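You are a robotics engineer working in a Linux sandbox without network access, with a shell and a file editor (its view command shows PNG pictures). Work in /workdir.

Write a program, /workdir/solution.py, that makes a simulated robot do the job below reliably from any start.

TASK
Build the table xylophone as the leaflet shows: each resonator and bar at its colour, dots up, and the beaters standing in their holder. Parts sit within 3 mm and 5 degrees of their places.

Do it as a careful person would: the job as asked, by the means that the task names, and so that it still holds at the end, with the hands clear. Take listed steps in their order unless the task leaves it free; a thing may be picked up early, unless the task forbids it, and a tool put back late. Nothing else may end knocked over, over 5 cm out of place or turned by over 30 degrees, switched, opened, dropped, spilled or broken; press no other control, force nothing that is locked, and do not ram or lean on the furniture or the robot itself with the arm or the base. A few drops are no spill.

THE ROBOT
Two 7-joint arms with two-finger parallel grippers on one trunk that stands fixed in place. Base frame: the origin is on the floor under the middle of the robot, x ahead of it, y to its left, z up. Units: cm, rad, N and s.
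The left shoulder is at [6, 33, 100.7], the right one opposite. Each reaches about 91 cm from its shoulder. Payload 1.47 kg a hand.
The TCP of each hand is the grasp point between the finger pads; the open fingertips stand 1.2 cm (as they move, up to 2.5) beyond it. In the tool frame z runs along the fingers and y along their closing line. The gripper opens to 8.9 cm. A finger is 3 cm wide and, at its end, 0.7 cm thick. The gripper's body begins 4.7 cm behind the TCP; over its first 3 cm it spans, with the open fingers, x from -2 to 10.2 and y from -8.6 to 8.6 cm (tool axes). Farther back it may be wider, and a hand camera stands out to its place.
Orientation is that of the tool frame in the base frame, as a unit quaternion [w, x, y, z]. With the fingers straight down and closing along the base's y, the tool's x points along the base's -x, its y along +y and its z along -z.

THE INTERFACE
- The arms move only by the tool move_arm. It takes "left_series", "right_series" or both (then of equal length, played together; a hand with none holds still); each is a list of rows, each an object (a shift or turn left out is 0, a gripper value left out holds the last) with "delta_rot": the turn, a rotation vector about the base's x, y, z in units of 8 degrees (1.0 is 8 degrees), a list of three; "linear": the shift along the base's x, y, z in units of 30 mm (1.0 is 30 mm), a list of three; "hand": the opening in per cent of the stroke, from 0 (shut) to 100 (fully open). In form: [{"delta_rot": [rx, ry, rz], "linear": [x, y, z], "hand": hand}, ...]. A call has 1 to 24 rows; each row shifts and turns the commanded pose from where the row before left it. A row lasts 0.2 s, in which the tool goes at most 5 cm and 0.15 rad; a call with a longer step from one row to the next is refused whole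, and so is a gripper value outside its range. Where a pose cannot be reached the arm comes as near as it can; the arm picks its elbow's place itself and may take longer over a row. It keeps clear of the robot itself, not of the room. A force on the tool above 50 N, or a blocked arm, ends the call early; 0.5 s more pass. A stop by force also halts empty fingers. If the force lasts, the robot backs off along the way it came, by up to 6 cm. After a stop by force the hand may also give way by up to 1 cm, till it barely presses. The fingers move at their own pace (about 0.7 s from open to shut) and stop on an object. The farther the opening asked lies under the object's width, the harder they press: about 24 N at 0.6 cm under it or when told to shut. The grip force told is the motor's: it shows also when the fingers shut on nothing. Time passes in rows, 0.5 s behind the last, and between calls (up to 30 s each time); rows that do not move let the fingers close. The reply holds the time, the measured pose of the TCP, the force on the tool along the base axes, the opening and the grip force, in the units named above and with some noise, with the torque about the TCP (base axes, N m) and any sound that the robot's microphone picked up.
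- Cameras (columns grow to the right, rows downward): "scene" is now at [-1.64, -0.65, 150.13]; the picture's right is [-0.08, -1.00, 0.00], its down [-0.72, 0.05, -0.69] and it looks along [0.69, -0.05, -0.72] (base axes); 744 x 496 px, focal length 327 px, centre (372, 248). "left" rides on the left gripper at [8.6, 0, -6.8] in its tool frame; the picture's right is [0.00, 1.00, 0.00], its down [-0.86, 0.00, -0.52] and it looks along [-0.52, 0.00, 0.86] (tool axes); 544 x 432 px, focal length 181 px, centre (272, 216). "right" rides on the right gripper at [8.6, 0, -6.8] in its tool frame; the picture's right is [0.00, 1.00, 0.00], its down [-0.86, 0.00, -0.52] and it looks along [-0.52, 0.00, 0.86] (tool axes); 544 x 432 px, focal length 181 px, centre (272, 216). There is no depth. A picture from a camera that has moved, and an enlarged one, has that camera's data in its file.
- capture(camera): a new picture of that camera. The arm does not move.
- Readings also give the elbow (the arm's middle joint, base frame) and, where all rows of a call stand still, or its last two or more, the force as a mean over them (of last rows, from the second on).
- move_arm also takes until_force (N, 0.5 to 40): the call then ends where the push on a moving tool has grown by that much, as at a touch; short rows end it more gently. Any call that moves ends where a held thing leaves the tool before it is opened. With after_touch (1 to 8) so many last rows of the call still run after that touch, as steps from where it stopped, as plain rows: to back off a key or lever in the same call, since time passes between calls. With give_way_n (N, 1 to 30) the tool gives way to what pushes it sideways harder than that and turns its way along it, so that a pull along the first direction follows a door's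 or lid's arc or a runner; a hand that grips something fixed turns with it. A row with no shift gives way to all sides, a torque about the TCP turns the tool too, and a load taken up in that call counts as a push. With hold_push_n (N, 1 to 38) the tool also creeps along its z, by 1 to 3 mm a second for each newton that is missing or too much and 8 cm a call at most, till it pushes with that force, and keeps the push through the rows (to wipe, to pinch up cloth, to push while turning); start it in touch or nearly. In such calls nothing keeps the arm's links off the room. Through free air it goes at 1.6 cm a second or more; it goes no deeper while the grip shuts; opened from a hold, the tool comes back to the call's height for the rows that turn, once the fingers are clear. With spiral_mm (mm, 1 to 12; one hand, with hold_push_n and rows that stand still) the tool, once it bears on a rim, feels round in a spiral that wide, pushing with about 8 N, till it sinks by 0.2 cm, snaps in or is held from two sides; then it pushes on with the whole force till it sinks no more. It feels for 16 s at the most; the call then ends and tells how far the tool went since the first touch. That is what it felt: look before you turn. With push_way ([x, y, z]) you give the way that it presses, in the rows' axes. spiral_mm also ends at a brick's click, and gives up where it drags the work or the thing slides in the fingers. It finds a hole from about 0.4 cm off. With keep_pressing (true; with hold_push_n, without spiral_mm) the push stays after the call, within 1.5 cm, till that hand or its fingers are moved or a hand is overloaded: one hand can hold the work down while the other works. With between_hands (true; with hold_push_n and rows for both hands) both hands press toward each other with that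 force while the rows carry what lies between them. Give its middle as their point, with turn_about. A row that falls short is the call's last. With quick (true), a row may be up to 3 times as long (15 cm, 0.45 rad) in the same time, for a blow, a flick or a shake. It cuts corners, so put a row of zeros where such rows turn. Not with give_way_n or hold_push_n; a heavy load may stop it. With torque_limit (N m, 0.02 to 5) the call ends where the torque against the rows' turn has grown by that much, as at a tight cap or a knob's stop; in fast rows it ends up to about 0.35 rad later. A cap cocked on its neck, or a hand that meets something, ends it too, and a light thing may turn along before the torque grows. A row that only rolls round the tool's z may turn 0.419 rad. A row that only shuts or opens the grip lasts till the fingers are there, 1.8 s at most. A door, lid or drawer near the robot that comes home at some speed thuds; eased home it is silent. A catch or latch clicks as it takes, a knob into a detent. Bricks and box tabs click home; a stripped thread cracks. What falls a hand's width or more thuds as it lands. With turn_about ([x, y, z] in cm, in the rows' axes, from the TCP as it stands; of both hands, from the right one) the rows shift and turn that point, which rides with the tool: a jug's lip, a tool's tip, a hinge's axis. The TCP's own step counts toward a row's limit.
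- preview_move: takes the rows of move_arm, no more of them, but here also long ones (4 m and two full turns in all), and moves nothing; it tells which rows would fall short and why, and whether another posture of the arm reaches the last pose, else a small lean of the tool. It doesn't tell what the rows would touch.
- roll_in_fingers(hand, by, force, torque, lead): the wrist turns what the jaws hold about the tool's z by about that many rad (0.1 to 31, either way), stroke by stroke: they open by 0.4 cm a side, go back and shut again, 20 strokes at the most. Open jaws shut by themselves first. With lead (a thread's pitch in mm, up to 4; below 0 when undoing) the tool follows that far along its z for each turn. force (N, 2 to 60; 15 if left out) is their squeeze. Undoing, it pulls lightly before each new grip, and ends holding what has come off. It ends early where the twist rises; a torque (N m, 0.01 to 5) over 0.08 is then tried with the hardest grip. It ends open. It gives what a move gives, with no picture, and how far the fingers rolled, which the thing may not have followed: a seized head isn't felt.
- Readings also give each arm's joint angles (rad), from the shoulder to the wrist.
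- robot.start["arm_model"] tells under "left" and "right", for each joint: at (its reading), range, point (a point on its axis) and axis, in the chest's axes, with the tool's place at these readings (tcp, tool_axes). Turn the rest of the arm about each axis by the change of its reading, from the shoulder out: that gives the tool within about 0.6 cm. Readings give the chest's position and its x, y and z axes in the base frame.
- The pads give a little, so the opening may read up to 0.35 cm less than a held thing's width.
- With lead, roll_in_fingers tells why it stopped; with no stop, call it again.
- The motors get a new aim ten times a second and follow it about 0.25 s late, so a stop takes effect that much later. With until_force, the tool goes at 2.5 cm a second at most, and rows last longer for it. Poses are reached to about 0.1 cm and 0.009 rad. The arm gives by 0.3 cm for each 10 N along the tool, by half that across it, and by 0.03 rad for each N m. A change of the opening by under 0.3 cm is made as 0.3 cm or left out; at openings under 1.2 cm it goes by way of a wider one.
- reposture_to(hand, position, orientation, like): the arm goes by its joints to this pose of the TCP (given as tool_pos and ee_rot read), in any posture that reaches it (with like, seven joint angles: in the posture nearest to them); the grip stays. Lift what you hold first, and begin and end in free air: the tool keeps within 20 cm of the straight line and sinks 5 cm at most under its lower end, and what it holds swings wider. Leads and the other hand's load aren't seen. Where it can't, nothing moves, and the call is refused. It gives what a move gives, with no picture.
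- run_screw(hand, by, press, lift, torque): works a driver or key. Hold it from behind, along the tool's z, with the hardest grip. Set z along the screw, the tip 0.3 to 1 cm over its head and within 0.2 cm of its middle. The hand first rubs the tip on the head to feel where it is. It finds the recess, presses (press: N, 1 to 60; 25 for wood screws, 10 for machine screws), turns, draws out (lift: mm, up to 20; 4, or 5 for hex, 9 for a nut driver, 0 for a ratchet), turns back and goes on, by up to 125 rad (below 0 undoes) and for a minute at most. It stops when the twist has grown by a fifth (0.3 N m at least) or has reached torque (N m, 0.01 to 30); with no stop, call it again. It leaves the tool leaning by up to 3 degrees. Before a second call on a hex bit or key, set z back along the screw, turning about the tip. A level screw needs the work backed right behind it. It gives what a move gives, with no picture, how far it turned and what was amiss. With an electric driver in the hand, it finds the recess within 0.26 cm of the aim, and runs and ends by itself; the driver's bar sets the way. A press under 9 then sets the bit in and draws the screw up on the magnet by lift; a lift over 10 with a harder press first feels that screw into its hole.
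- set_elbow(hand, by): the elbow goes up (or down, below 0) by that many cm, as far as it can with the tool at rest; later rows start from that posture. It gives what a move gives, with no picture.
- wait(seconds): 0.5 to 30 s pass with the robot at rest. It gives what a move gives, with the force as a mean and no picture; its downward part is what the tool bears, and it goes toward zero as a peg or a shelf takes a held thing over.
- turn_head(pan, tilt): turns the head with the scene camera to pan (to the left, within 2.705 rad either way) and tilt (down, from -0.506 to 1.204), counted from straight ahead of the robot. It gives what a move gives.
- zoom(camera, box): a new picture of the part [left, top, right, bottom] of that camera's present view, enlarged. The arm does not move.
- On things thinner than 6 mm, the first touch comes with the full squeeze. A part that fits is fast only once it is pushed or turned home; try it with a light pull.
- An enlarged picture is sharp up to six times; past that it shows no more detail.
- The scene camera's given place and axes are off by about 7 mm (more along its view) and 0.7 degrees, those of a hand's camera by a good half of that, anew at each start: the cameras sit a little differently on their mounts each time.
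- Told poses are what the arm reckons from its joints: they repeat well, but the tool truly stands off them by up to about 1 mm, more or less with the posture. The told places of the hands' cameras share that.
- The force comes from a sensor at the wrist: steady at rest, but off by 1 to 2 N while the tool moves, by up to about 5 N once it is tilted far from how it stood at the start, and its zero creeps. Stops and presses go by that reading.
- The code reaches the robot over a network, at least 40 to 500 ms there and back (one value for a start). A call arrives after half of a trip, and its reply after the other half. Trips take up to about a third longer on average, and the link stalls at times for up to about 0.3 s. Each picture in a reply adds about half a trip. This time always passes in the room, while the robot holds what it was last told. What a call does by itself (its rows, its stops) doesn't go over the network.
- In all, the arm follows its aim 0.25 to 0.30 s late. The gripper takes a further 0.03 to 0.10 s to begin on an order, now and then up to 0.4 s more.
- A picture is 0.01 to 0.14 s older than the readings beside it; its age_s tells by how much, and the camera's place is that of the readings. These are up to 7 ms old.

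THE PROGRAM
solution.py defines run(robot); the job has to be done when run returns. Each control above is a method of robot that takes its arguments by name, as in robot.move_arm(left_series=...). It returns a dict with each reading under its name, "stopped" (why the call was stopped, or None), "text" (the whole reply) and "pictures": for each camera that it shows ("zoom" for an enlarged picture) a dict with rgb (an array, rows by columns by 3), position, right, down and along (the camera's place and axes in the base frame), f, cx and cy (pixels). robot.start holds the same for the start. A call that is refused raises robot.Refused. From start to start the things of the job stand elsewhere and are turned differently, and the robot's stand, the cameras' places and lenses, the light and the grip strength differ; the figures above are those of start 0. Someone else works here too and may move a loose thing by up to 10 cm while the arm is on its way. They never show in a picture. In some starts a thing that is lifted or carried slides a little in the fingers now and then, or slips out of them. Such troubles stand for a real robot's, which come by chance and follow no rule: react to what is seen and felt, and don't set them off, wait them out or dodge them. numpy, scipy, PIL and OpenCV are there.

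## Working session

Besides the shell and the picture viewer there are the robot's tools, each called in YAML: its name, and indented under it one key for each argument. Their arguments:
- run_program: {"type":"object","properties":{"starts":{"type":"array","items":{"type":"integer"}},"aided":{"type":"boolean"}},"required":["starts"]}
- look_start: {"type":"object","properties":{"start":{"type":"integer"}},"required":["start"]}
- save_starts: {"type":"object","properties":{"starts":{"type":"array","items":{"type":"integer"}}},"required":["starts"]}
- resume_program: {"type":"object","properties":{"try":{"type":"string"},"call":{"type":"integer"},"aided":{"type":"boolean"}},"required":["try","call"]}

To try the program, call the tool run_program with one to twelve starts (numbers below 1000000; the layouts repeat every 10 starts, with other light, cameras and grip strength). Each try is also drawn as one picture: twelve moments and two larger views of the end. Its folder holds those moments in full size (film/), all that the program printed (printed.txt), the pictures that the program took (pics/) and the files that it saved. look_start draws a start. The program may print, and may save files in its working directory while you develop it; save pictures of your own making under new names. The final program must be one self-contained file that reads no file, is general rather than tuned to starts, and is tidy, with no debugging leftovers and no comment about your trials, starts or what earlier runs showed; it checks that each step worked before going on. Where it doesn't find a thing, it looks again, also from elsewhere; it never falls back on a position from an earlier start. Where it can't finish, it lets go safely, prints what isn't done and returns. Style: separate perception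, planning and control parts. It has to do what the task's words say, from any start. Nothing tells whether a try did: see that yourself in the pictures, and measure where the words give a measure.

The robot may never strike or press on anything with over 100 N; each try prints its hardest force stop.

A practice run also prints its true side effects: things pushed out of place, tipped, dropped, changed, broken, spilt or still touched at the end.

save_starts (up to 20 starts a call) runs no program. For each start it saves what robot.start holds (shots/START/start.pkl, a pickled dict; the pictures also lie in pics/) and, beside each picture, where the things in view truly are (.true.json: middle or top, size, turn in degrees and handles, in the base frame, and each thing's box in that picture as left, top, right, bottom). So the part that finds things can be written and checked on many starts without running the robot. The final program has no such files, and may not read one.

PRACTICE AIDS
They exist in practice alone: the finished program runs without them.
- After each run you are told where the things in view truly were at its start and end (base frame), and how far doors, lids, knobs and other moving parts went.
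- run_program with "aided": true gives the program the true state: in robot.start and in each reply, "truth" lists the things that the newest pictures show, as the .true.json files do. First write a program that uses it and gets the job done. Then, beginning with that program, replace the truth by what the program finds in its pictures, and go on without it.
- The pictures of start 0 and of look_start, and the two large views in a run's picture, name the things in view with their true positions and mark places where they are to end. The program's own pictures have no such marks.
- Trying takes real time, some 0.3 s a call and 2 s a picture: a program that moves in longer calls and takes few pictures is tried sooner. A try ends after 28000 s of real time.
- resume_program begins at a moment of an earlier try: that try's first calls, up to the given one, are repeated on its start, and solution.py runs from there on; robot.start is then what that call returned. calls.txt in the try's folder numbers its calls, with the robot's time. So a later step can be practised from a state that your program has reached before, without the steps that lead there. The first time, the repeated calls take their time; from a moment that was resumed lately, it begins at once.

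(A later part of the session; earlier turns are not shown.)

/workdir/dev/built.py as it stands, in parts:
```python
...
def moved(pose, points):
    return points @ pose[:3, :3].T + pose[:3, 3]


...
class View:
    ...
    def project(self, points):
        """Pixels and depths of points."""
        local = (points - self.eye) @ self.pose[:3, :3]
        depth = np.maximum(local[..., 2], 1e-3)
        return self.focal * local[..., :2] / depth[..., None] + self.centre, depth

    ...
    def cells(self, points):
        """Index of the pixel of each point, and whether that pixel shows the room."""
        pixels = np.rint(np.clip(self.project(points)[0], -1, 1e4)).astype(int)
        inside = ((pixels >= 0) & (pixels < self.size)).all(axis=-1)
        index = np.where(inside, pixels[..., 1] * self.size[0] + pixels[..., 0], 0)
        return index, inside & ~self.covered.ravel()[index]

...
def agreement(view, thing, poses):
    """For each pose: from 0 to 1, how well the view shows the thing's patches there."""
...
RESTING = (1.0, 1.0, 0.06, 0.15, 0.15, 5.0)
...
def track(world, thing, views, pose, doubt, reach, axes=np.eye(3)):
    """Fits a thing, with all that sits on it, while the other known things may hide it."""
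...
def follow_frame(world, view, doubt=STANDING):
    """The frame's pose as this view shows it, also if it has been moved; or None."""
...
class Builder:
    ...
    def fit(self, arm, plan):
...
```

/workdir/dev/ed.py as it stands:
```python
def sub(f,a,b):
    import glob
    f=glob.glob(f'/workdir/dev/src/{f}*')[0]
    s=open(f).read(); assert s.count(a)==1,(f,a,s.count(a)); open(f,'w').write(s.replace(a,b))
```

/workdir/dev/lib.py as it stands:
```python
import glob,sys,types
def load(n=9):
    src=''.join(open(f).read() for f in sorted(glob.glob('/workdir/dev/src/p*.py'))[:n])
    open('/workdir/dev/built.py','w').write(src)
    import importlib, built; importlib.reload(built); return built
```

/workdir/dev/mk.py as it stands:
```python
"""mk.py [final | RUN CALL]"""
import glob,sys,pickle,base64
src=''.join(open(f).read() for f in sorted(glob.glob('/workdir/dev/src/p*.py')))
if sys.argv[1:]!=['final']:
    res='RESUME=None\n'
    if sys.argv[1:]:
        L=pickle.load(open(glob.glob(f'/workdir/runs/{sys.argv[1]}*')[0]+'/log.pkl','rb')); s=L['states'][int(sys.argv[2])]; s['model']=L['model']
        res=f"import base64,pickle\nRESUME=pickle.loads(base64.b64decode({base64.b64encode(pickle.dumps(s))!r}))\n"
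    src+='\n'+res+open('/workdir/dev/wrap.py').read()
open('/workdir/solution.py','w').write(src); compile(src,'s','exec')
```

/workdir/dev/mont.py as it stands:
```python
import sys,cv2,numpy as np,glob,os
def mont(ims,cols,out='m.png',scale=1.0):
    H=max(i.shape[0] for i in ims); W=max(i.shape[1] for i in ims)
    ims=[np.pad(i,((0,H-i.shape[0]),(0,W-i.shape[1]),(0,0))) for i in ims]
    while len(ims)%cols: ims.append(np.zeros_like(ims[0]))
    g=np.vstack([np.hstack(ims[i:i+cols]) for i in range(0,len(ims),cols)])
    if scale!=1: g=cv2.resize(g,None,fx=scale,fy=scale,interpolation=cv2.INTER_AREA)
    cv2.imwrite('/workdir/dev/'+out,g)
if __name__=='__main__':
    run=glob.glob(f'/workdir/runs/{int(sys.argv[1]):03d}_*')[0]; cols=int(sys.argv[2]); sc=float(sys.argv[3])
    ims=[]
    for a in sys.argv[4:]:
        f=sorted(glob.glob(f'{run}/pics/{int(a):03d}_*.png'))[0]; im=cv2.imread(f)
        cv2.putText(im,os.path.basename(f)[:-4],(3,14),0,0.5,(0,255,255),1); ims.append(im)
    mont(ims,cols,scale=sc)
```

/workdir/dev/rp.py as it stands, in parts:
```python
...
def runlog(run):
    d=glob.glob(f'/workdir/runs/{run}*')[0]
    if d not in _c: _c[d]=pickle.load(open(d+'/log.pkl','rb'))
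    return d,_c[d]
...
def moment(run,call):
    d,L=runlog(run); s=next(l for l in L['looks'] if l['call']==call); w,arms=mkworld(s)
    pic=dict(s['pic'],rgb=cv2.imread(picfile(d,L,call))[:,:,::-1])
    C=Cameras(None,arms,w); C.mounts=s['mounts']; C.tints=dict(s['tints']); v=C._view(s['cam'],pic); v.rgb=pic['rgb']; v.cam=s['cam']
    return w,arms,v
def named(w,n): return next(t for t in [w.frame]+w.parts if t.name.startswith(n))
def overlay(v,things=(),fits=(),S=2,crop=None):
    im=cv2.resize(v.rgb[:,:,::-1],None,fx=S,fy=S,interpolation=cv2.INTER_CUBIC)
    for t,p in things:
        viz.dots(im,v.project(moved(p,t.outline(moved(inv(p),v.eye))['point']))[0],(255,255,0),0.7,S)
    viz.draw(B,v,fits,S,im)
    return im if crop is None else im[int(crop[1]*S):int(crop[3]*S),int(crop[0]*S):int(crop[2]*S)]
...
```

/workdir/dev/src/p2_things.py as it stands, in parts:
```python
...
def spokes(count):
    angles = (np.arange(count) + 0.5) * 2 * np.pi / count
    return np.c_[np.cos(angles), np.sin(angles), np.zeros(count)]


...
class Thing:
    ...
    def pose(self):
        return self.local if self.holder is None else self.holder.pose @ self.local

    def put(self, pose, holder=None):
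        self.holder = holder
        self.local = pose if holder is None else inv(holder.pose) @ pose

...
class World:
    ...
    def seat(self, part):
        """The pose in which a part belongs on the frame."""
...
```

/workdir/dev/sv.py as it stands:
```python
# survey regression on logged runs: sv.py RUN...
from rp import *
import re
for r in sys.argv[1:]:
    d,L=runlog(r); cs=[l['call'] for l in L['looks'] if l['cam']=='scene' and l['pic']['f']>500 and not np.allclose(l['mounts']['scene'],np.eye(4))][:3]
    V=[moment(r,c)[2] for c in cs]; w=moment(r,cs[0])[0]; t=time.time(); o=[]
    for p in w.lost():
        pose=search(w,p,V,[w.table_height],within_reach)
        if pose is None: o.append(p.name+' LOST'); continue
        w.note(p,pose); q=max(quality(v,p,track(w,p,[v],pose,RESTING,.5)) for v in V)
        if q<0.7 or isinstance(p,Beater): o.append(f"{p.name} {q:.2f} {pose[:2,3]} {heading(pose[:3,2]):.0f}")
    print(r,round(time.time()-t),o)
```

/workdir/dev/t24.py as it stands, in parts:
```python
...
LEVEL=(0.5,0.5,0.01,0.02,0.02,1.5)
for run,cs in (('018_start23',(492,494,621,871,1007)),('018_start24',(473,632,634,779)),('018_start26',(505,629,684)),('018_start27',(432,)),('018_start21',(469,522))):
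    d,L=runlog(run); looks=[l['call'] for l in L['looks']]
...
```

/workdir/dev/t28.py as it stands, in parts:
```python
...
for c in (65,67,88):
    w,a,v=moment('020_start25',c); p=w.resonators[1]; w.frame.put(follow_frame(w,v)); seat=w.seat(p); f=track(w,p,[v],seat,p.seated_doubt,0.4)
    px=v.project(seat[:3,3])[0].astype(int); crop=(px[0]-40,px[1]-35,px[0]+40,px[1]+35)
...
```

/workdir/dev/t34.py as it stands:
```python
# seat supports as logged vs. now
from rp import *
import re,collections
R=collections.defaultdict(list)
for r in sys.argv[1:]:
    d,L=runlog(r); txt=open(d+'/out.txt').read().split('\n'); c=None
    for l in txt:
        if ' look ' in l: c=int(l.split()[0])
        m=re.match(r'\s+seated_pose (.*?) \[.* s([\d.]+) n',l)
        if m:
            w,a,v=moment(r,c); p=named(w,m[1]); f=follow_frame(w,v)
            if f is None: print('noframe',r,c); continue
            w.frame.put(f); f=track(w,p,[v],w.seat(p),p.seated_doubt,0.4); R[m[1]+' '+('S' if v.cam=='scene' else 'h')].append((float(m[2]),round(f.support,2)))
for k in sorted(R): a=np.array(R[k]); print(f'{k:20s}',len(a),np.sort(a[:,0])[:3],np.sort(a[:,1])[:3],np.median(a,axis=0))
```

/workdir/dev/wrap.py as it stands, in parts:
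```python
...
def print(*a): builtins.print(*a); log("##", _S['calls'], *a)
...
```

```bash
cd /workdir/dev; export OMP_NUM_THREADS=1; cat o2.txt; python3 sv.py 016_start26 018_start25 020_start25 > o2.txt &  python3 sv.py 020_start27 020_start28 020_start29 016_start24> o1.txt; wait; cat o2.txt o1.txt; python3 - <<'E'
from rp import *
ims=[]
for r,c,n in [('018_start23',111,'yellow r'),('020_start25',65,'orange r'),('020_start25',67,'orange r'),('020_start25',88,'orange r')]:
    w,a,v=moment(r,c); p=named(w,n); w.frame.put(follow_frame(w,v) if 'or' in n else w.frame.pose); pose=w.seat(p) if 'or' in n else p.pose
    f=track(w,p,[v],pose,p.seated_doubt if 'or' in n else RESTING,0.4); print(f.support,f.count,agreement(v,p,f.pose[None]))
    px=v.project(pose[:3,3])[0].astype(int); crop=(px[0]-35,px[1]-30,px[0]+35,px[1]+30)
    ims.append(overlay(v,[],[f],S=5,crop=crop))
    idx,_=v.cells(moved(f.pose,1.5*spokes(8))); print(cv2.cvtColor(v.image.reshape(-1,3)[idx][None],cv2.COLOR_RGB2HSV)[0].T)
mont(ims,4)
E
```

```text
020_start27 16 ['beater 1 0.85 [66.82 19.48] 81', 'beater 2 0.79 [ 65.95 -20.72] -94']
020_start28 16 ['beater 1 0.82 [ 64.44 -20.08] -94', 'beater 2 0.77 [64.2  20.52] 94']
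020_start29 10 ['beater 1 0.81 [66.06 19.17] 93', 'beater 2 0.76 [ 65.73 -20.77] -90']
0.9405940594059405 95 [0.94]
[[49.02 48.91 48.7  47.98 48.67 48.93 48.85 48.92]
 [ 0.66  0.69  0.7   0.64  0.67  0.66  0.65  0.65]
 [ 1.78  1.73  1.7   1.62  1.7   1.79  1.81  1.8 ]]
0.7029702970297029 71 [0.97]
[[24.   23.93 24.   24.13 23.67 23.65 23.8  24.  ]
 [ 0.86  0.87  0.88  0.88  0.88  0.87  0.86  0.84]
 [ 1.97  1.9   1.95  1.79  1.68  1.59  1.63  1.84]]
0.7920792079207921 80 [1.]
[[23.65 23.49 23.6  23.58 23.54 23.67 23.58 23.74]
 [ 0.84  0.83  0.84  0.86  0.83  0.85  0.84  0.84]
 [ 1.83  1.89  1.86  1.78  1.63  1.59  1.64  1.79]]
0.6697247706422018 73 [1.01]
[[24.04 24.11 24.33 24.04 24.13 24.29 24.26 23.34]
 [ 0.76  0.79  0.81  0.83  0.82  0.83  0.79  0.76]
 [ 1.74  1.87  1.93  1.85  1.89  1.76  1.72  1.73]]Traceback (most recent call last):
  File "/workdir/dev/sv.py", line 6, in <module>
    V=[moment(r,c)[2] for c in cs]; w=moment(r,cs[0])[0]; t=time.time(); o=[]
                                               ~~^^^
IndexError: list index out of range
Traceback (most recent call last):
  File "/workdir/dev/sv.py", line 6, in <module>
    V=[moment(r,c)[2] for c in cs]; w=moment(r,cs[0])[0]; t=time.time(); o=[]
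                                               ~~^^^
IndexError: list index out of range
```

View /workdir/dev/m.png

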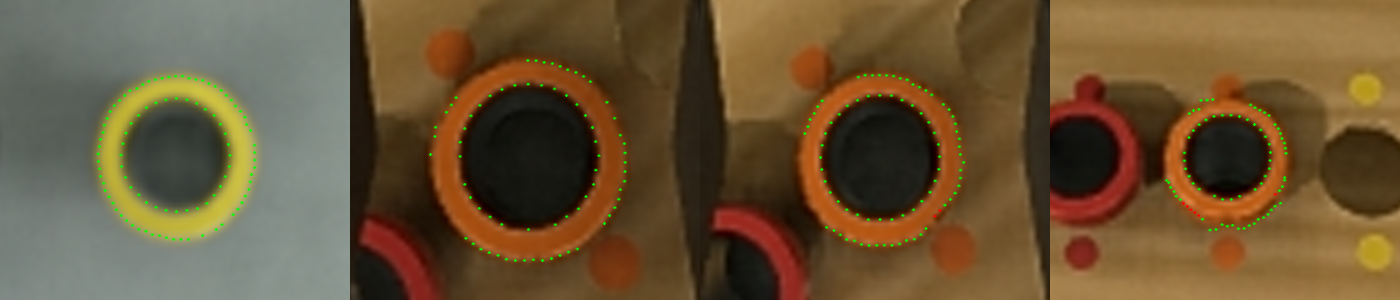

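```bash
cd /workdir/dev; export OMP_NUM_THREADS=1; python3 - <<'E'
from rp import *
import re
for r in ['016_start21','016_start22','016_start23','016_start24','016_start25','016_start26','020_start27','020_start28','020_start29']:
    d,L=runlog(r); txt=open(d+'/out.txt').read().split('\n'); o=[]
    for n in ('orange res','yellow res','orange bar','yellow bar'):
        for i,l in enumerate(txt):
            if re.match(r'\s+follow_loose '+n,l):
                c=int([x for x in txt[:i] if ' look ' in x][-1].split()[0]); w,a,v=moment(r,c); p=named(w,n)
                f=track(w,p,[v],p.pose,RESTING,0.6); idx,_=v.cells(moved(f.pose,(1.5 if 'res' in n else .9)*spokes(8)))
                o.append(np.median(cv2.cvtColor(v.image.reshape(-1,3)[idx][None],cv2.COLOR_RGB2HSV)[0],axis=0)[:2]); break
    print(r,*o)
E
```

```text
016_start21
016_start22 [24.05  0.78] [49.63  0.48] [25.62  0.76] [48.43  0.78]
016_start23
016_start24
016_start25
016_start26
020_start27 [22.87  0.78] [46.53  0.5 ] [24.17  0.8 ] [47.48  0.79]
020_start28 [24.64  0.79] [50.26  0.7 ] [25.81  0.77] [48.53  0.82]
020_start29 [24.05  0.76] [46.43  0.5 ] [24.76  0.78] [49.27  0.77]
```

```bash
cd /workdir/dev; export OMP_NUM_THREADS=1; python3 - <<'E'
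from ed import sub
sub('p2','''    "orange": (24, 6, 0.76, 1.0, 0.3, 9.0),
    "yellow": (49, 8, 0.7, 1.0, 0.3, 9.0),''','''    "orange": (24, 5.5, 0.72, 1.0, 0.3, 9.0),
    "yellow": (49, 8, 0.66, 1.0, 0.3, 9.0),''')
E
python3 t34.py 020_start25 020_start27 020_start28 020_start29 018_start21 018_start23 018_start24 018_start26 016_start22 | grep -E 'orange|yellow' > o1.txt & python3 sv.py 016_start22 020_start27 020_start28 020_start29 > o2.txt; wait; cat o1.txt o2.txt
```

```text
orange bar S         1 [0.88] [0.92] [0.88 0.92]
orange bar h         8 [0.65 0.69 0.72] [0.78 0.81 0.83] [0.74 0.83]
orange resonator h   12 [0.35 0.39 0.43] [0.5  0.57 0.62] [0.71 0.8 ]
yellow bar S         1 [0.89] [0.89] [0.89 0.89]
yellow bar h         8 [0.89 0.89 0.9 ] [0.88 0.89 0.9 ] [0.94 0.94]
yellow resonator h   9 [0.77 0.78 0.8 ] [0.7  0.74 0.75] [0.85 0.78]
016_start22 10 ['beater 1 0.83 [ 65.62 -19.96] -88', 'beater 2 0.75 [65.08 19.76] 91']
020_start27 9 ['beater 1 0.85 [66.82 19.48] 81', 'beater 2 0.79 [ 65.95 -20.72] -94']
020_start28 10 ['beater 1 0.82 [ 64.44 -20.08] -94', 'beater 2 0.77 [64.2  20.52] 94']
020_start29 10 ['beater 1 0.81 [66.06 19.17] 93', 'beater 2 0.76 [ 65.73 -20.77] -90']
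```

```bash
cd /workdir/dev; python3 - <<'E'
from ed import sub
sub('p3','fit.support > 0.5 and fit.count > 15 and distance','fit.support > 0.42 and fit.count > 15 and distance')
E
python3 mk.py; cat sm.py
```

```text
# compact summary of runs: per transfer, number of touches and slides
import sys,glob,re
for r in sys.argv[1:]:
  for d in sorted(glob.glob(f'/workdir/runs/{r}*')):
    print('---',d.split('/')[-1]); cur=None; out=[]
    for l in open(d+'/out.txt'):
        if l.startswith('=='):
            p=l.split(); name=l[l.index(p[2])+len(p[2]):].split(' c')[0].strip().replace(' resonator','R').replace(' bar','B').replace('pin rail ','rail').replace('beater ','bt').replace(' left','<').replace(' right','>')
            cur=[f"{p[1]}:{name}{'S' if 'STAGE' in l else ''}",0,[]]; out.append(cur)
        elif cur is None: continue
        elif 'force on the tool' in l and not cur[0].split(':')[1].startswith('bt') or 'force on the tool' in l and float(l.split('[')[1].split(']')[0].split()[2])>84: cur[1]+=1
        elif 'SLID' in l: cur[2].append('slid'+re.sub(' +',' ',l.split('SLID')[1].strip()))
        elif 'left the tool' in l and not l.startswith('##'): cur[2].append('SLIP@'+l.split()[0]+' z'+l.split('[')[1].split(']')[0].split()[2])
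        elif 'REFUSED' in l: cur[2].append('REF')
        elif l.startswith('##') and 'left the tool' not in l and 'Not in' not in l: cur[2].append(l[3:70].strip().replace('Trying again: ',''))
    print(' | '.join(f"{c[0]}{' x%d'%c[1] if c[1] else ''}{' '+' '.join(c[2][:4]) if c[2] else ''}" for c in out if c[1] or c[2] or 'S' in c[0][-1]))
```

run_program:
  starts: [30,31,32,33,34,35,36,37,38,39]

```text
start 30: the program ran to its end; ended at 1125 s after 596 calls; force stops 0; side effects: none; picture: runs/021_start30/film.png
truly, at the start (base frame, cm): xylophone frame middle [81.9, 0.4, 79.4], turned -91.0 degrees; pin rail middle [53.0, -5.2, 76.0], turned -92.0 degrees; pin rail middle [60.4, 3.5, 76.0], turned -87.0 degrees; red resonator middle [58.8, -32.7, 78.1], turned 87.0 degrees; red dot bar middle [77.4, 26.3, 74.7], turned -92.0 degrees; orange resonator middle [55.8, 32.2, 77.6], turned 85.0 degrees; orange dot bar middle [73.3, -38.4, 74.7], turned -93.0 degrees; yellow resonator middle [56.7, -43.7, 77.2], turned 75.0 degrees; yellow dot bar middle [73.2, 39.3, 74.7], turned -90.0 degrees; green resonator middle [69.9, 52.3, 77.1], turned 105.0 degrees; green dot bar middle [73.6, -25.9, 74.7], turned -95.0 degrees; teal resonator middle [60.0, -24.2, 76.7], turned 120.0 degrees; teal dot bar middle [76.2, -46.1, 74.7], turned -104.0 degrees; blue resonator middle [60.7, 40.1, 76.4], turned 91.0 degrees; blue dot bar middle [72.4, 34.0, 74.7], turned -94.0 degrees; purple resonator middle [53.5, -32.7, 76.2], turned 93.0 degrees
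truly, at the end (base frame, cm): xylophone frame middle [81.9, 0.4, 79.4], turned -91.0 degrees; pin rail middle [86.7, 2.1, 85.4], turned -94.0 degrees; pin rail middle [77.2, 2.3, 85.4], turned -88.0 degrees; red resonator middle [82.3, 17.0, 80.7], turned 113.0 degrees; red dot bar middle [82.3, 17.0, 86.2], turned -91.0 degrees; orange resonator middle [82.2, 12.7, 81.2], turned 76.0 degrees; orange dot bar middle [82.2, 12.8, 86.2], turned -91.0 degrees; yellow dot bar middle [82.0, 8.4, 86.2], turned -91.0 degrees; green resonator middle [82.0, 4.3, 81.7], turned -120.0 degrees; green dot bar middle [82.0, 4.4, 86.2], turned -91.0 degrees; teal resonator middle [82.0, 0.1, 82.1], turned 116.0 degrees; teal dot bar middle [82.0, 0.2, 86.2], turned -91.0 degrees; blue resonator middle [81.8, -4.2, 82.4], turned 53.0 degrees; blue dot bar middle [81.8, -4.0, 86.2], turned -91.0 degrees; purple dot bar middle [81.6, -8.2, 86.2], turned -91.0 degrees; pink resonator middle [81.6, -12.5, 82.8], turned 90.0 degrees
Trying again: the left arm didn't get through: stopped in row 11 (left hand): the held thing left the tool; the commanded pose is now the measured one.
Trying again: things aren't where they were.
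Trying again: things aren't where they were.
Trying again: the left arm didn't get through: stopped in row 3 (left hand): the held thing left the tool; the commanded pose is now the measured one.
The xylophone is built.

start 31: the program ran to its end; ended at 912 s after 520 calls; force stops 0; side effects: none; picture: runs/021_start31/film.png
truly, at the start (base frame, cm): xylophone frame middle [82.3, 0.8, 79.4], turned -92.0 degrees; pin rail middle [54.9, 1.2, 76.0], turned -88.0 degrees; pin rail middle [59.8, -0.3, 76.0], turned -93.0 degrees; red resonator middle [59.1, -32.1, 78.1], turned 69.0 degrees; red dot bar middle [74.0, 26.7, 74.7], turned -91.0 degrees; orange resonator middle [55.2, 31.7, 77.6], turned 94.0 degrees; orange dot bar middle [74.2, -38.2, 74.7], turned -98.0 degrees; yellow resonator middle [53.8, -44.4, 77.2], turned 98.0 degrees; yellow dot bar middle [75.9, 38.4, 74.7], turned -96.0 degrees; green resonator middle [58.2, 46.2, 77.1], turned 126.0 degrees; green dot bar middle [79.3, -25.8, 74.7], turned -94.0 degrees; teal resonator middle [65.1, -26.8, 76.7], turned 73.0 degrees; teal dot bar middle [76.4, -49.0, 74.7], turned -63.0 degrees; blue resonator middle [62.1, 33.8, 76.4], turned 55.0 degrees; blue dot bar middle [76.1, 32.0, 74.7], turned -90.0 degrees; purple resonator middle [57.0, -38.5, 76.2], turned 109.0 degrees
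truly, at the end (base frame, cm): xylophone frame middle [82.3, 0.8, 79.4], turned -92.0 degrees; pin rail middle [77.6, 2.8, 85.4], turned -89.0 degrees; pin rail middle [87.1, 2.5, 85.4], turned -95.0 degrees; red resonator middle [82.9, 17.4, 80.7], turned 90.0 degrees; red dot bar middle [82.9, 17.4, 86.2], turned -92.0 degrees; orange resonator middle [82.8, 13.2, 81.2], turned 85.0 degrees; orange dot bar middle [82.8, 13.1, 86.2], turned -92.0 degrees; yellow resonator middle [82.5, 9.0, 81.6], turned 140.0 degrees; yellow dot bar middle [82.6, 8.9, 86.2], turned -92.0 degrees; green resonator middle [82.4, 4.8, 81.7], turned 101.0 degrees; green dot bar middle [82.4, 4.8, 86.2], turned -92.0 degrees; teal resonator middle [82.3, 0.5, 82.1], turned 97.0 degrees; teal dot bar middle [82.2, 0.6, 86.2], turned -91.0 degrees; blue resonator middle [82.1, -3.6, 82.4], turned 36.0 degrees; blue dot bar middle [82.1, -3.6, 86.2], turned -92.0 degrees; purple dot bar middle [81.8, -7.7, 86.2], turned -92.0 degrees
The xylophone is built.

start 32: the program ran to its end; ended at 1182 s after 645 calls; force stops 0; side effects: none; picture: runs/021_start32/film.png
truly, at the start (base frame, cm): xylophone frame middle [77.9, 1.1, 79.4], turned -93.0 degrees; pin rail middle [51.8, -0.8, 76.0], turned -91.0 degrees; pin rail middle [60.6, 1.9, 76.0], turned -92.0 degrees; red resonator middle [57.0, -31.4, 78.1], turned 95.0 degrees; red dot bar middle [73.2, 26.9, 74.7], turned -91.0 degrees; orange resonator middle [54.2, 32.3, 77.6], turned 88.0 degrees; orange dot bar middle [74.2, -39.2, 74.7], turned -92.0 degrees; yellow resonator middle [55.2, -46.2, 77.2], turned 82.0 degrees; yellow dot bar middle [76.0, 38.5, 74.7], turned -86.0 degrees; green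 resonator middle [54.3, 46.0, 77.1], turned 54.0 degrees; green dot bar middle [75.8, -26.2, 74.7], turned -89.0 degrees; teal resonator middle [57.4, -19.9, 76.7], turned 94.0 degrees; teal dot bar middle [78.0, -49.0, 74.7], turned -121.0 degrees; blue resonator middle [60.9, 37.4, 76.4], turned 93.0 degrees; blue dot bar middle [76.7, 32.5, 74.7], turned -87.0 degrees; purple resonator middle [59.0, -38.6, 76.2], turned 76.0 degrees
truly, at the end (base frame, cm): xylophone frame middle [77.9, 1.1, 79.4], turned -93.0 degrees; pin rail middle [73.3, 3.3, 85.4], turned -91.0 degrees; pin rail middle [82.8, 2.7, 85.4], turned -97.0 degrees; red resonator middle [78.9, 17.6, 80.7], turned 118.0 degrees; red dot bar middle [79.0, 17.7, 86.2], turned -94.0 degrees; orange dot bar middle [78.7, 13.5, 86.2], turned -94.0 degrees; yellow dot bar middle [78.5, 9.4, 86.2], turned -94.0 degrees; green dot bar middle [78.1, 5.2, 86.2], turned -93.0 degrees; teal resonator middle [77.9, 0.9, 82.1], turned 100.0 degrees; teal dot bar middle [77.9, 1.0, 86.2], turned -93.0 degrees; blue resonator middle [77.6, -3.4, 82.4], turned 60.0 degrees; blue dot bar middle [76.2, 40.1, 74.7], turned 94.0 degrees; purple resonator middle [77.4, -7.5, 82.6], turned 109.0 degrees; purple dot bar middle [77.4, -7.4, 86.2], turned -93.0 degrees; pink resonator middle [77.2, -11.8, 82.8], turned 108.0 degrees; pink dot bar middle [77.2, -11.6, 86.2], turned -93.0 degrees
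Trying again: the fingers met something beside the beater 2.
Trying again: the fingers met something beside the beater 2.
Trying again: the left arm didn't get through: stopped in row 3 (left hand): the held thing left the tool; the commanded pose is now the measured one.
Trying again: the left arm didn't get through: stopped in row 4 (left hand): the held thing left the tool; the commanded pose is now the measured one.
Stopped: no way was found for the blue bar.
Not in place: blue bar, beater 1, beater 2

start 33: the program ran to its end; ended at 787 s after 476 calls; force stops 1, the hardest at 61 N; side effects: none; picture: runs/021_start33/film.png
truly, at the start (base frame, cm): xylophone frame middle [78.9, -0.8, 79.4], turned -85.0 degrees; pin rail middle [56.2, 0.0, 76.0], turned -89.0 degrees; pin rail middle [60.4, 0.0, 76.0], turned -88.0 degrees; red resonator middle [57.8, -32.7, 78.1], turned 76.0 degrees; red dot bar middle [73.1, 26.6, 74.7], turned -94.0 degrees; orange resonator middle [67.0, 33.4, 77.6], turned 94.0 degrees; orange dot bar middle [77.6, -38.9, 74.7], turned -91.0 degrees; yellow resonator middle [60.1, -48.2, 77.2], turned 114.0 degrees; yellow dot bar middle [72.7, 38.3, 74.7], turned -90.0 degrees; green resonator middle [53.2, 36.8, 77.1], turned 102.0 degrees; green dot bar middle [75.0, -26.4, 74.7], turned -86.0 degrees; teal resonator middle [61.3, -26.3, 76.7], turned 101.0 degrees; teal dot bar middle [75.9, -45.0, 74.7], turned -96.0 degrees; blue resonator middle [57.7, 42.7, 76.4], turned 73.0 degrees; blue dot bar middle [83.5, 33.0, 74.7], turned -89.0 degrees; purple resonator middle [61.8, -39.7, 76.2], turned 61.0 degrees
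truly, at the end (base frame, cm): xylophone frame middle [80.1, 1.6, 79.4], turned -82.0 degrees; pin rail middle [75.1, 2.8, 85.4], turned -79.0 degrees; pin rail middle [84.6, 4.1, 85.4], turned -85.0 degrees; red dot bar middle [77.9, 18.1, 86.2], turned -81.0 degrees; orange dot bar middle [78.5, 13.9, 86.2], turned -83.0 degrees; yellow dot bar middle [79.0, 9.7, 86.2], turned -82.0 degrees; green resonator middle [79.6, 5.4, 81.7], turned 76.0 degrees; green dot bar middle [79.5, 5.6, 86.2], turned -82.0 degrees; teal resonator middle [80.1, 1.3, 82.1], turned 102.0 degrees; teal dot bar middle [80.1, 1.5, 86.2], turned -82.0 degrees; blue resonator middle [80.6, -2.8, 82.4], turned -114.0 degrees; blue dot bar middle [81.4, 17.1, 87.6], turned -95.0 degrees; purple resonator middle [81.2, -6.9, 82.6], turned 101.0 degrees; purple dot bar middle [81.2, -6.9, 86.2], turned -82.0 degrees; pink resonator middle [81.7, -11.1, 82.8], turned 68.0 degrees; pink dot bar middle [81.8, -11.0, 86.2], turned -82.0 degrees
Trying again: the left arm didn't get through: out of reach.
Trying again: the left arm didn't get through: out of reach.
Stopped: no way was found for the blue bar.
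Not in place: blue bar, beater 1, beater 2

start 34: the program ran to its end; ended at 948 s after 566 calls; force stops 0; side effects: none; picture: runs/021_start34/film.png
truly, at the start (base frame, cm): xylophone frame middle [83.5, 0.2, 79.4], turned -91.0 degrees; pin rail middle [54.2, -10.5, 76.0], turned -89.0 degrees; pin rail middle [60.0, 0.9, 76.0], turned -86.0 degrees; red resonator middle [57.8, -32.8, 78.1], turned 89.0 degrees; red dot bar middle [75.0, 25.9, 74.7], turned -92.0 degrees; orange resonator middle [52.7, 26.6, 77.6], turned 96.0 degrees; orange dot bar middle [73.2, -39.0, 74.7], turned -87.0 degrees; yellow resonator middle [53.4, -45.1, 77.2], turned 85.0 degrees; yellow dot bar middle [79.2, 39.1, 74.7], turned -90.0 degrees; green resonator middle [53.0, 41.0, 77.1], turned 95.0 degrees; green dot bar middle [73.2, -26.5, 74.7], turned -93.0 degrees; teal resonator middle [59.6, -22.0, 76.7], turned 102.0 degrees; teal dot bar middle [70.7, -47.4, 74.7], turned -75.0 degrees; blue resonator middle [60.4, 33.9, 76.4], turned 74.0 degrees; blue dot bar middle [73.1, 31.4, 74.7], turned -92.0 degrees; purple resonator middle [58.7, -42.3, 76.2], turned 83.0 degrees
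truly, at the end (base frame, cm): xylophone frame middle [83.5, 0.2, 79.4], turned -91.0 degrees; pin rail middle [88.2, 1.9, 85.4], turned -94.0 degrees; pin rail middle [78.7, 2.1, 85.4], turned -88.0 degrees; red resonator middle [83.8, 16.6, 80.7], turned 114.0 degrees; red dot bar middle [83.8, 16.8, 86.2], turned -91.0 degrees; orange resonator middle [83.7, 12.5, 81.2], turned 95.0 degrees; orange dot bar middle [83.7, 12.6, 86.2], turned -91.0 degrees; yellow resonator middle [83.6, 8.3, 81.6], turned 127.0 degrees; yellow dot bar middle [83.5, 8.4, 86.2], turned -92.0 degrees; green resonator middle [83.6, 4.2, 81.7], turned 81.0 degrees; green dot bar middle [83.5, 4.2, 86.2], turned -91.0 degrees; teal resonator middle [83.5, 0.0, 82.1], turned 102.0 degrees; teal dot bar middle [83.4, 0.0, 86.2], turned -91.0 degrees; blue resonator middle [83.4, -4.3, 82.4], turned 41.0 degrees; blue dot bar middle [83.2, -4.1, 86.2], turned -91.0 degrees; purple dot bar middle [83.2, -8.3, 86.2], turned -91.0 degrees
Trying again: the right arm didn't get through: out of reach.
Trying again: the left arm didn't get through: out of reach.
The xylophone is built.

start 35: the program ran to its end; ended at 1056 s after 555 calls; force stops 0; side effects: none; picture: runs/021_start35/film.png
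truly, at the start (base frame, cm): xylophone frame middle [77.4, -0.8, 79.4], turned -90.0 degrees; pin rail middle [55.1, -0.6, 76.0], turned -87.0 degrees; pin rail middle [61.6, 0.5, 76.0], turned -90.0 degrees; red resonator middle [53.3, -28.4, 78.1], turned 100.0 degrees; red dot bar middle [78.0, 26.3, 74.7], turned -94.0 degrees; orange resonator middle [62.2, 31.6, 77.6], turned 84.0 degrees; orange dot bar middle [77.4, -37.1, 74.7], turned -91.0 degrees; yellow resonator middle [58.5, -48.9, 77.2], turned 89.0 degrees; yellow dot bar middle [82.0, 38.3, 74.7], turned -97.0 degrees; green resonator middle [57.0, 49.1, 77.1], turned 63.0 degrees; green dot bar middle [74.4, -25.9, 74.7], turned -88.0 degrees; teal resonator middle [63.0, -32.6, 76.7], turned 114.0 degrees; teal dot bar middle [73.4, -47.0, 74.7], turned -102.0 degrees; blue resonator middle [53.0, 29.6, 76.4], turned 85.0 degrees; blue dot bar middle [77.4, 32.0, 74.7], turned -90.0 degrees; purple resonator middle [56.0, -38.2, 76.2], turned 90.0 degrees
truly, at the end (base frame, cm): xylophone frame middle [77.4, -0.8, 79.4], turned -90.0 degrees; pin rail middle [82.1, 1.1, 85.4], turned -92.0 degrees; pin rail middle [72.6, 1.1, 85.4], turned -87.0 degrees; red resonator middle [77.2, 15.7, 80.7], turned 123.0 degrees; red dot bar middle [77.2, 15.9, 86.2], turned -89.0 degrees; orange resonator middle [77.3, 11.5, 81.2], turned 58.0 degrees; orange dot bar middle [77.2, 11.7, 86.2], turned -90.0 degrees; yellow resonator middle [77.3, 7.4, 81.6], turned 135.0 degrees; yellow dot bar middle [77.2, 7.5, 86.2], turned -90.0 degrees; green resonator middle [77.4, 3.2, 81.7], turned 20.0 degrees; green dot bar middle [77.2, 3.3, 86.2], turned -90.0 degrees; teal dot bar middle [77.4, -0.9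, 86.2], turned -90.0 degrees; blue dot bar middle [77.4, -5.1, 86.2], turned -90.0 degrees; purple resonator middle [77.4, -9.5, 82.6], turned 110.0 degrees; purple dot bar middle [77.4, -9.3, 86.2], turned -89.0 degrees; pink resonator middle [77.4, -13.6, 82.8], turned 67.0 degrees
The xylophone is built.

start 36: the program ran to its end; ended at 511 s after 336 calls; force stops 0; side effects: none; picture: runs/021_start36/film.png
truly, at the start (base frame, cm): xylophone frame middle [78.8, -0.6, 79.4], turned -88.0 degrees; pin rail middle [56.4, 2.7, 76.0], turned -89.0 degrees; pin rail middle [61.3, -0.1, 76.0], turned -91.0 degrees; red resonator middle [56.9, -31.1, 78.1], turned 91.0 degrees; red dot bar middle [75.8, 27.1, 74.7], turned -88.0 degrees; orange resonator middle [60.2, 31.4, 77.6], turned 93.0 degrees; orange dot bar middle [76.6, -38.6, 74.7], turned -90.0 degrees; yellow resonator middle [71.1, -53.0, 77.2], turned 75.0 degrees; yellow dot bar middle [75.8, 38.1, 74.7], turned -82.0 degrees; green resonator middle [58.8, 44.5, 77.1], turned 100.0 degrees; green dot bar middle [78.0, -26.4, 74.7], turned -93.0 degrees; teal resonator middle [56.2, -20.4, 76.7], turned 108.0 degrees; teal dot bar middle [77.8, -44.7, 74.7], turned -84.0 degrees; blue resonator middle [61.3, 39.1, 76.4], turned 85.0 degrees; blue dot bar middle [75.0, 32.1, 74.7], turned -90.0 degrees; purple resonator middle [65.1, -45.1, 76.2], turned 78.0 degrees
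truly, at the end (base frame, cm): xylophone frame middle [78.8, -0.6, 79.4], turned -88.0 degrees; pin rail middle [56.4, 2.7, 76.0], turned -89.0 degrees; pin rail middle [61.3, -0.1, 76.0], turned -91.0 degrees; red resonator middle [78.2, 16.1, 80.7], turned 114.0 degrees; red dot bar middle [75.8, 27.1, 74.7], turned -88.0 degrees; orange resonator middle [78.4, 11.8, 81.2], turned 90.0 degrees; orange dot bar middle [76.6, -38.6, 74.7], turned -90.0 degrees; yellow resonator middle [78.5, 7.6, 81.6], turned 128.0 degrees; yellow dot bar middle [75.8, 38.1, 74.7], turned -82.0 degrees; green resonator middle [78.6, 3.3, 81.7], turned 59.0 degrees; green dot bar middle [78.0, -26.4, 74.7], turned -93.0 degrees; teal resonator middle [78.7, -0.8, 82.1], turned 114.0 degrees; teal dot bar middle [77.8, -44.7, 74.7], turned -84.0 degrees; blue resonator middle [78.9, -5.0, 82.4], turned 52.0 degrees; blue dot bar middle [75.0, 32.1, 74.7], turned -90.0 degrees; purple resonator middle [79.5, -9.2, 84.4], turned -85.0 degrees
Trying again: the right arm didn't get through: stopped in row 5 (right hand): the held thing left the tool; the commanded pose is now the measured one.
Trying again: the purple resonator isn't in its seat.
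Stopped: no way was found for the purple resonator.
Not in place: purple resonator, pin rail 1, pin rail 2, red bar, orange bar, yellow bar, green bar, teal bar, blue bar, purple bar, pink bar, beater 1, beater 2

start 37: the program ran to its end; ended at 725 s after 460 calls; force stops 0; side effects: none; picture: runs/021_start37/film.png
truly, at the start (base frame, cm): xylophone frame middle [78.7, 1.0, 79.4], turned -90.0 degrees; pin rail middle [52.2, -3.0, 76.0], turned -89.0 degrees; pin rail middle [58.3, -0.3, 76.0], turned -94.0 degrees; red resonator middle [58.2, -32.8, 78.1], turned 84.0 degrees; red dot bar middle [74.6, 26.3, 74.7], turned -92.0 degrees; orange resonator middle [55.6, 33.0, 77.6], turned 81.0 degrees; orange dot bar middle [77.3, -38.5, 74.7], turned -96.0 degrees; yellow resonator middle [54.7, -44.7, 77.2], turned 96.0 degrees; yellow dot bar middle [71.6, 38.4, 74.7], turned -99.0 degrees; green resonator middle [57.0, 45.4, 77.1], turned 65.0 degrees; green dot bar middle [73.2, -25.8, 74.7], turned -87.0 degrees; teal resonator middle [60.6, -25.0, 76.7], turned 83.0 degrees; teal dot bar middle [74.3, -49.0, 74.7], turned -82.0 degrees; blue resonator middle [58.1, 39.0, 76.4], turned 115.0 degrees; blue dot bar middle [75.0, 32.1, 74.7], turned -90.0 degrees; purple resonator middle [64.1, -39.4, 76.2], turned 87.0 degrees
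truly, at the end (base frame, cm): xylophone frame middle [78.7, 1.0, 79.4], turned -90.0 degrees; pin rail middle [83.4, 2.8, 85.4], turned -93.0 degrees; pin rail middle [74.0, 2.8, 85.4], turned -87.0 degrees; red resonator middle [78.7, 17.5, 80.7], turned 109.0 degrees; red dot bar middle [78.8, 17.6, 86.2], turned -91.0 degrees; orange dot bar middle [78.7, 13.3, 86.2], turned -90.0 degrees; yellow resonator middle [78.7, 9.1, 81.6], turned 142.0 degrees; yellow dot bar middle [72.7, 46.5, 74.7], turned 91.0 degrees; green resonator middle [78.7, 4.8, 81.7], turned 20.0 degrees; green dot bar middle [78.7, 4.9, 86.2], turned -90.0 degrees; teal resonator middle [78.7, 0.7, 82.1], turned 106.0 degrees; teal dot bar middle [74.3, -49.0, 74.7], turned -82.0 degrees; blue resonator middle [78.7, -3.5, 82.4], turned 68.0 degrees; blue dot bar middle [75.0, 32.1, 74.7], turned -90.0 degrees; purple resonator middle [78.6, -7.7, 82.6], turned 118.0 degrees; purple dot bar middle [70.5, 49.9, 74.7], turned -88.0 degrees
Trying again: the left arm didn't get through: stopped in row 5 (left hand): the held thing left the tool; the commanded pose is now the measured one.
Stopped: no way was found for the yellow bar.
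Not in place: yellow bar, teal bar, blue bar, purple bar, pink bar, beater 1, beater 2

start 38: the program ran to its end; ended at 941 s after 499 calls; force stops 0; side effects: none; picture: runs/021_start38/film.png
truly, at the start (base frame, cm): xylophone frame middle [78.0, -1.1, 79.4], turned -89.0 degrees; pin rail middle [54.9, 1.4, 76.0], turned -92.0 degrees; pin rail middle [60.0, -0.5, 76.0], turned -91.0 degrees; red resonator middle [56.2, -31.4, 78.1], turned 79.0 degrees; red dot bar middle [73.1, 27.0, 74.7], turned -92.0 degrees; orange resonator middle [61.4, 33.0, 77.6], turned 81.0 degrees; orange dot bar middle [72.9, -37.9, 74.7], turned -96.0 degrees; yellow resonator middle [66.4, -44.3, 77.2], turned 70.0 degrees; yellow dot bar middle [75.1, 38.2, 74.7], turned -89.0 degrees; green resonator middle [55.0, 45.6, 77.1], turned 92.0 degrees; green dot bar middle [70.7, -26.6, 74.7], turned -88.0 degrees; teal resonator middle [53.4, -23.9, 76.7], turned 82.0 degrees; teal dot bar middle [82.1, -48.4, 74.7], turned -92.0 degrees; blue resonator middle [53.5, 34.7, 76.4], turned 102.0 degrees; blue dot bar middle [75.0, 32.1, 74.7], turned -90.0 degrees; purple resonator middle [57.5, -43.3, 76.2], turned 113.0 degrees
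truly, at the end (base frame, cm): xylophone frame middle [78.0, -1.1, 79.4], turned -89.0 degrees; pin rail middle [82.7, 0.9, 85.4], turned -92.0 degrees; pin rail middle [73.2, 0.7, 85.4], turned -86.0 degrees; red resonator middle [77.7, 15.4, 80.7], turned 98.0 degrees; red dot bar middle [77.6, 15.6, 86.2], turned -89.0 degrees; orange resonator middle [77.7, 11.2, 81.2], turned 65.0 degrees; orange dot bar middle [77.7, 11.3, 86.2], turned -88.0 degrees; yellow resonator middle [77.7, 7.0, 81.6], turned 112.0 degrees; yellow dot bar middle [77.8, 7.2, 86.2], turned -88.0 degrees; green resonator middle [78.0, 2.8, 81.7], turned 47.0 degrees; green dot bar middle [77.9, 3.0, 86.2], turned -89.0 degrees; teal dot bar middle [78.0, -1.2, 86.2], turned -88.0 degrees; blue resonator middle [78.0, -5.5, 82.4], turned 96.0 degrees; blue dot bar middle [78.1, -5.4, 86.2], turned -89.0 degrees; purple resonator middle [78.2, -9.7, 82.6], turned 139.0 degrees; purple dot bar middle [78.2, -9.7, 86.2], turned -88.0 degrees
The xylophone is built.

start 39: the program ran to its end; ended at 987 s after 512 calls; force stops 0; side effects: none; picture: runs/021_start39/film.png
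truly, at the start (base frame, cm): xylophone frame middle [82.7, 0.5, 79.4], turned -80.0 degrees; pin rail middle [53.9, 0.5, 76.0], turned -83.0 degrees; pin rail middle [60.4, -3.9, 76.0], turned -91.0 degrees; red resonator middle [56.9, -31.4, 78.1], turned 105.0 degrees; red dot bar middle [75.0, 25.9, 74.7], turned -90.0 degrees; orange resonator middle [56.5, 33.0, 77.6], turned 82.0 degrees; orange dot bar middle [74.2, -38.6, 74.7], turned -85.0 degrees; yellow resonator middle [54.2, -44.7, 77.2], turned 79.0 degrees; yellow dot bar middle [76.0, 38.3, 74.7], turned -93.0 degrees; green resonator middle [63.0, 31.0, 77.1], turned 91.0 degrees; green dot bar middle [73.7, -26.1, 74.7], turned -84.0 degrees; teal resonator middle [54.5, -22.7, 76.7], turned 70.0 degrees; teal dot bar middle [73.6, -48.2, 74.7], turned -82.0 degrees; blue resonator middle [53.3, 39.3, 76.4], turned 93.0 degrees; blue dot bar middle [75.9, 32.0, 74.7], turned -86.0 degrees; purple resonator middle [53.5, -37.8, 76.2], turned 115.0 degrees
truly, at the end (base frame, cm): xylophone frame middle [82.7, 0.5, 79.4], turned -80.0 degrees; pin rail middle [87.1, 3.1, 85.4], turned -83.0 degrees; pin rail middle [77.7, 1.5, 85.4], turned -77.0 degrees; red resonator middle [79.9, 16.8, 80.7], turned 123.0 degrees; red dot bar middle [79.8, 16.9, 86.2], turned -80.0 degrees; orange resonator middle [80.6, 12.7, 81.2], turned 65.0 degrees; orange dot bar middle [80.6, 12.7, 86.2], turned -80.0 degrees; yellow dot bar middle [81.3, 8.7, 86.2], turned -80.0 degrees; green dot bar middle [82.0, 4.5, 86.2], turned -80.0 degrees; teal resonator middle [82.8, 0.3, 82.1], turned 76.0 degrees; teal dot bar middle [82.7, 0.4, 86.2], turned -80.0 degrees; blue resonator middle [83.5, -3.9, 82.4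], turned 68.0 degrees; blue dot bar middle [83.4, -3.8, 86.2], turned -80.0 degrees; purple resonator middle [84.2, -8.1, 82.6], turned 121.0 degrees; purple dot bar middle [84.2, -7.9, 86.2], turned -80.0 degrees; pink resonator middle [85.0, -12.2, 82.8], turned 61.0 degrees
The xylophone is built.
```

```bash
cd /workdir/dev; python3 sm.py 021; python3 - <<'E'
from rp import *
ims=[]
for r,pt in [('021_start32',(76.2,40.1,75)),('021_start37',(72.7,46.5,75)),('021_start33',(81,17,87)),('021_start36',(79.5,-9.2,85))]:
    d,L=runlog(r); best=None
    for l in L['looks'][-12:]:
        w,a,v=moment(r,l['call']); px,dep=v.project(np.array(pt,float)); 
        if dep>3 and (px>20).all() and (px<v.size-20).all() and (best is None or v.focal/dep>best[0]): best=(v.focal/dep,v,px,l['call'])
    s,v,px,c=best; R=int(13*s); im=cv2.getRectSubPix(np.ascontiguousarray(v.rgb[:,:,::-1]),(2*R,2*R),tuple(px)); ims.append(cv2.resize(im,(380,380),interpolation=cv2.INTER_CUBIC)); print(r,c,v.cam)
mont(ims,4)
E
```

```text
--- 021_start30
68:yellowR> slid[ 0.12 0.01 -0.17 -0.02 -0.3 -0. ] | 90:greenR< SLIP@102 z94.16 | 109:blueR<S 112 things aren't where they were. | 119:greenR< x3 slid[ 0.81 -0. 0. -0.01 0.75 -0. ] slid[ 0.39 0.01 0.03 -0.16 0.36 0. ] slid[ 0.1 -0.02 0.27 -0.1 0.13 0. ] slid[ 0.02 0.02 -0.22 -0.14 0.04 -0. ] | 179:blueR< 183 things aren't where they were. | 190:blueR< SLIP@199 z82.22 | 317:bt1<S | 337:bt2>S | 421:orangeB>S x1 | 479:blueB< slid[ 0.02 0.01 -0.36 -0. 0.88 -0.04] | 541:bt1> slid[-0.04 -0.26 0. 0.13 1.04 -0. ] | 566:bt2> slid[-0.01 -0.25 0. -0.2 0.11 0. ] 596 The xylophone is built.
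--- 021_start31
175:pinkR> slid[-0. -0.04 0.22 -0.01 -0.01 -0. ] | 236:bt1<S | 256:bt2>S | 339:orangeB>S x1 | 463:bt1> slid[-0.02 -0.22 0. -0.05 0.39 0. ] | 488:bt2> slid[-0. -0.24 0. -0.23 -0.09 -0. ] 520 The xylophone is built.
--- 021_start32
69:yellowR> slid[ 0.01 -0.07 -0.2 0. -0.02 0. ] | 247:bt1<S | 265:bt2>S 276 the fingers met something beside the beater 2. | 283:bt2>S 292 the fingers met something beside the beater 2. | 299:bt2>S | 316:redB< SLIP@327 z79.05 | 439:blueB< SLIP@451 z91.03 | 547:pinkB> 643 Stopped: no way was found for the blue bar.
--- 021_start33
134:blueR< x1 153 the left arm didn't get through: out of reach. | 160:blueR< slid[ 0.01 -0.03 -0.21 -0.01 -0.22 -0. ] | 267:bt1<S | 286:bt2>S | 406:blueB< x2 425 the left arm didn't get through: out of reach. | 449:pinkB> 476 Stopped: no way was found for the blue bar.
--- 021_start34
27:redR< slid[ 0.01 0. -0.41 0. -0.01 0. ] | 48:orangeR< slid[ 0.01 0.01 -0.31 0.01 -0.02 0. ] | 69:yellowR> slid[-0.04 -0.04 -0.23 0. -0.13 0. ] slid[-0.05 -0.01 0.2 0.01 -0.05 0. ] | 90:greenR< slid[ 0.04 0.04 -0.2 0. -0. -0. ] | 111:tealR< slid[-0.04 0.02 -0.31 0. -0. -0. ] | 130:blueR< slid[ 0.12 -0.02 -0.22 -0. -0.18 0. ] | 150:purpleR> x1 170 the right arm didn't get through: out of reach. | 264:bt1<S | 284:bt2>S | 325:yellowB< x1 343 the left arm didn't get through: out of reach. | 388:orangeB>S x1 | 534:bt2> 566 The xylophone is built.
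--- 021_start35
32:redR< x1 | 78:yellowR> slid[ 0.12 0.02 0.2 0. -0.02 0. ] | 187:pinkR> slid[-0.05 0. 0.26 -0. -0.02 0. ] | 233:rail2> x4 slid[ 0.28 0.12 -0.59 0.06 -3.75 0.07] slid[ 0.01 -0.05 -0.23 -0.13 -0.82 0.21] | 279:bt1>S | 297:bt2<S | 467:pinkB> x1 | 499:bt1> slid[-0.03 -0.21 -0.01 0.17 0.1 -0. ] | 526:bt2< 555 The xylophone is built.
--- 021_start36
32:redR< slid[-0. 0.02 -0.23 -0. 0.01 0. ] | 52:orangeR< slid[ 0.01 0.07 -0.19 0.01 -0. 0. ] | 159:purpleR> SLIP@171 z92.18 | 178:purpleR> x1 slid[ 0.16 -0.07 -0.11 -0. -0.12 -0. ] slid[ 0.3 -0.01 -0.6 0.02 -0.03 -0. ] slid[ 0.15 -0. -0.21 -0.02 -0.01 -0. ] 201 the purple resonator isn't in its seat. | 239:pinkR> 334 Stopped: no way was found for the purple resonator.
--- 021_start37
134:blueR< slid[-0.03 -0.01 -0.26 0.01 -0. -0. ] | 172:pinkR> slid[ 0.13 -0.04 0.16 0. -0.02 0. ] | 238:bt1<S | 256:bt2>S | 316:yellowB< SLIP@328 z92.69 | 365:greenB> 458 Stopped: no way was found for the yellow bar.
--- 021_start38
244:bt1>S | 262:bt2<S | 443:bt1> slid[-0.02 0.2 -0.03 -0.25 0.07 0. ] | 469:bt2< 499 The xylophone is built.
--- 021_start39
210:rail2> x1 | 235:bt1<S | 255:bt2>S | 372:blueB< slid[ 0.02 -0.04 0.08 -0.01 -3.7 0.13] | 417:purpleB<S x1 | 481:bt2> 512 The xylophone is built.
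021_start32 621 scene
021_start37 437 scene
021_start33 443 left
021_start36 311 scene
```

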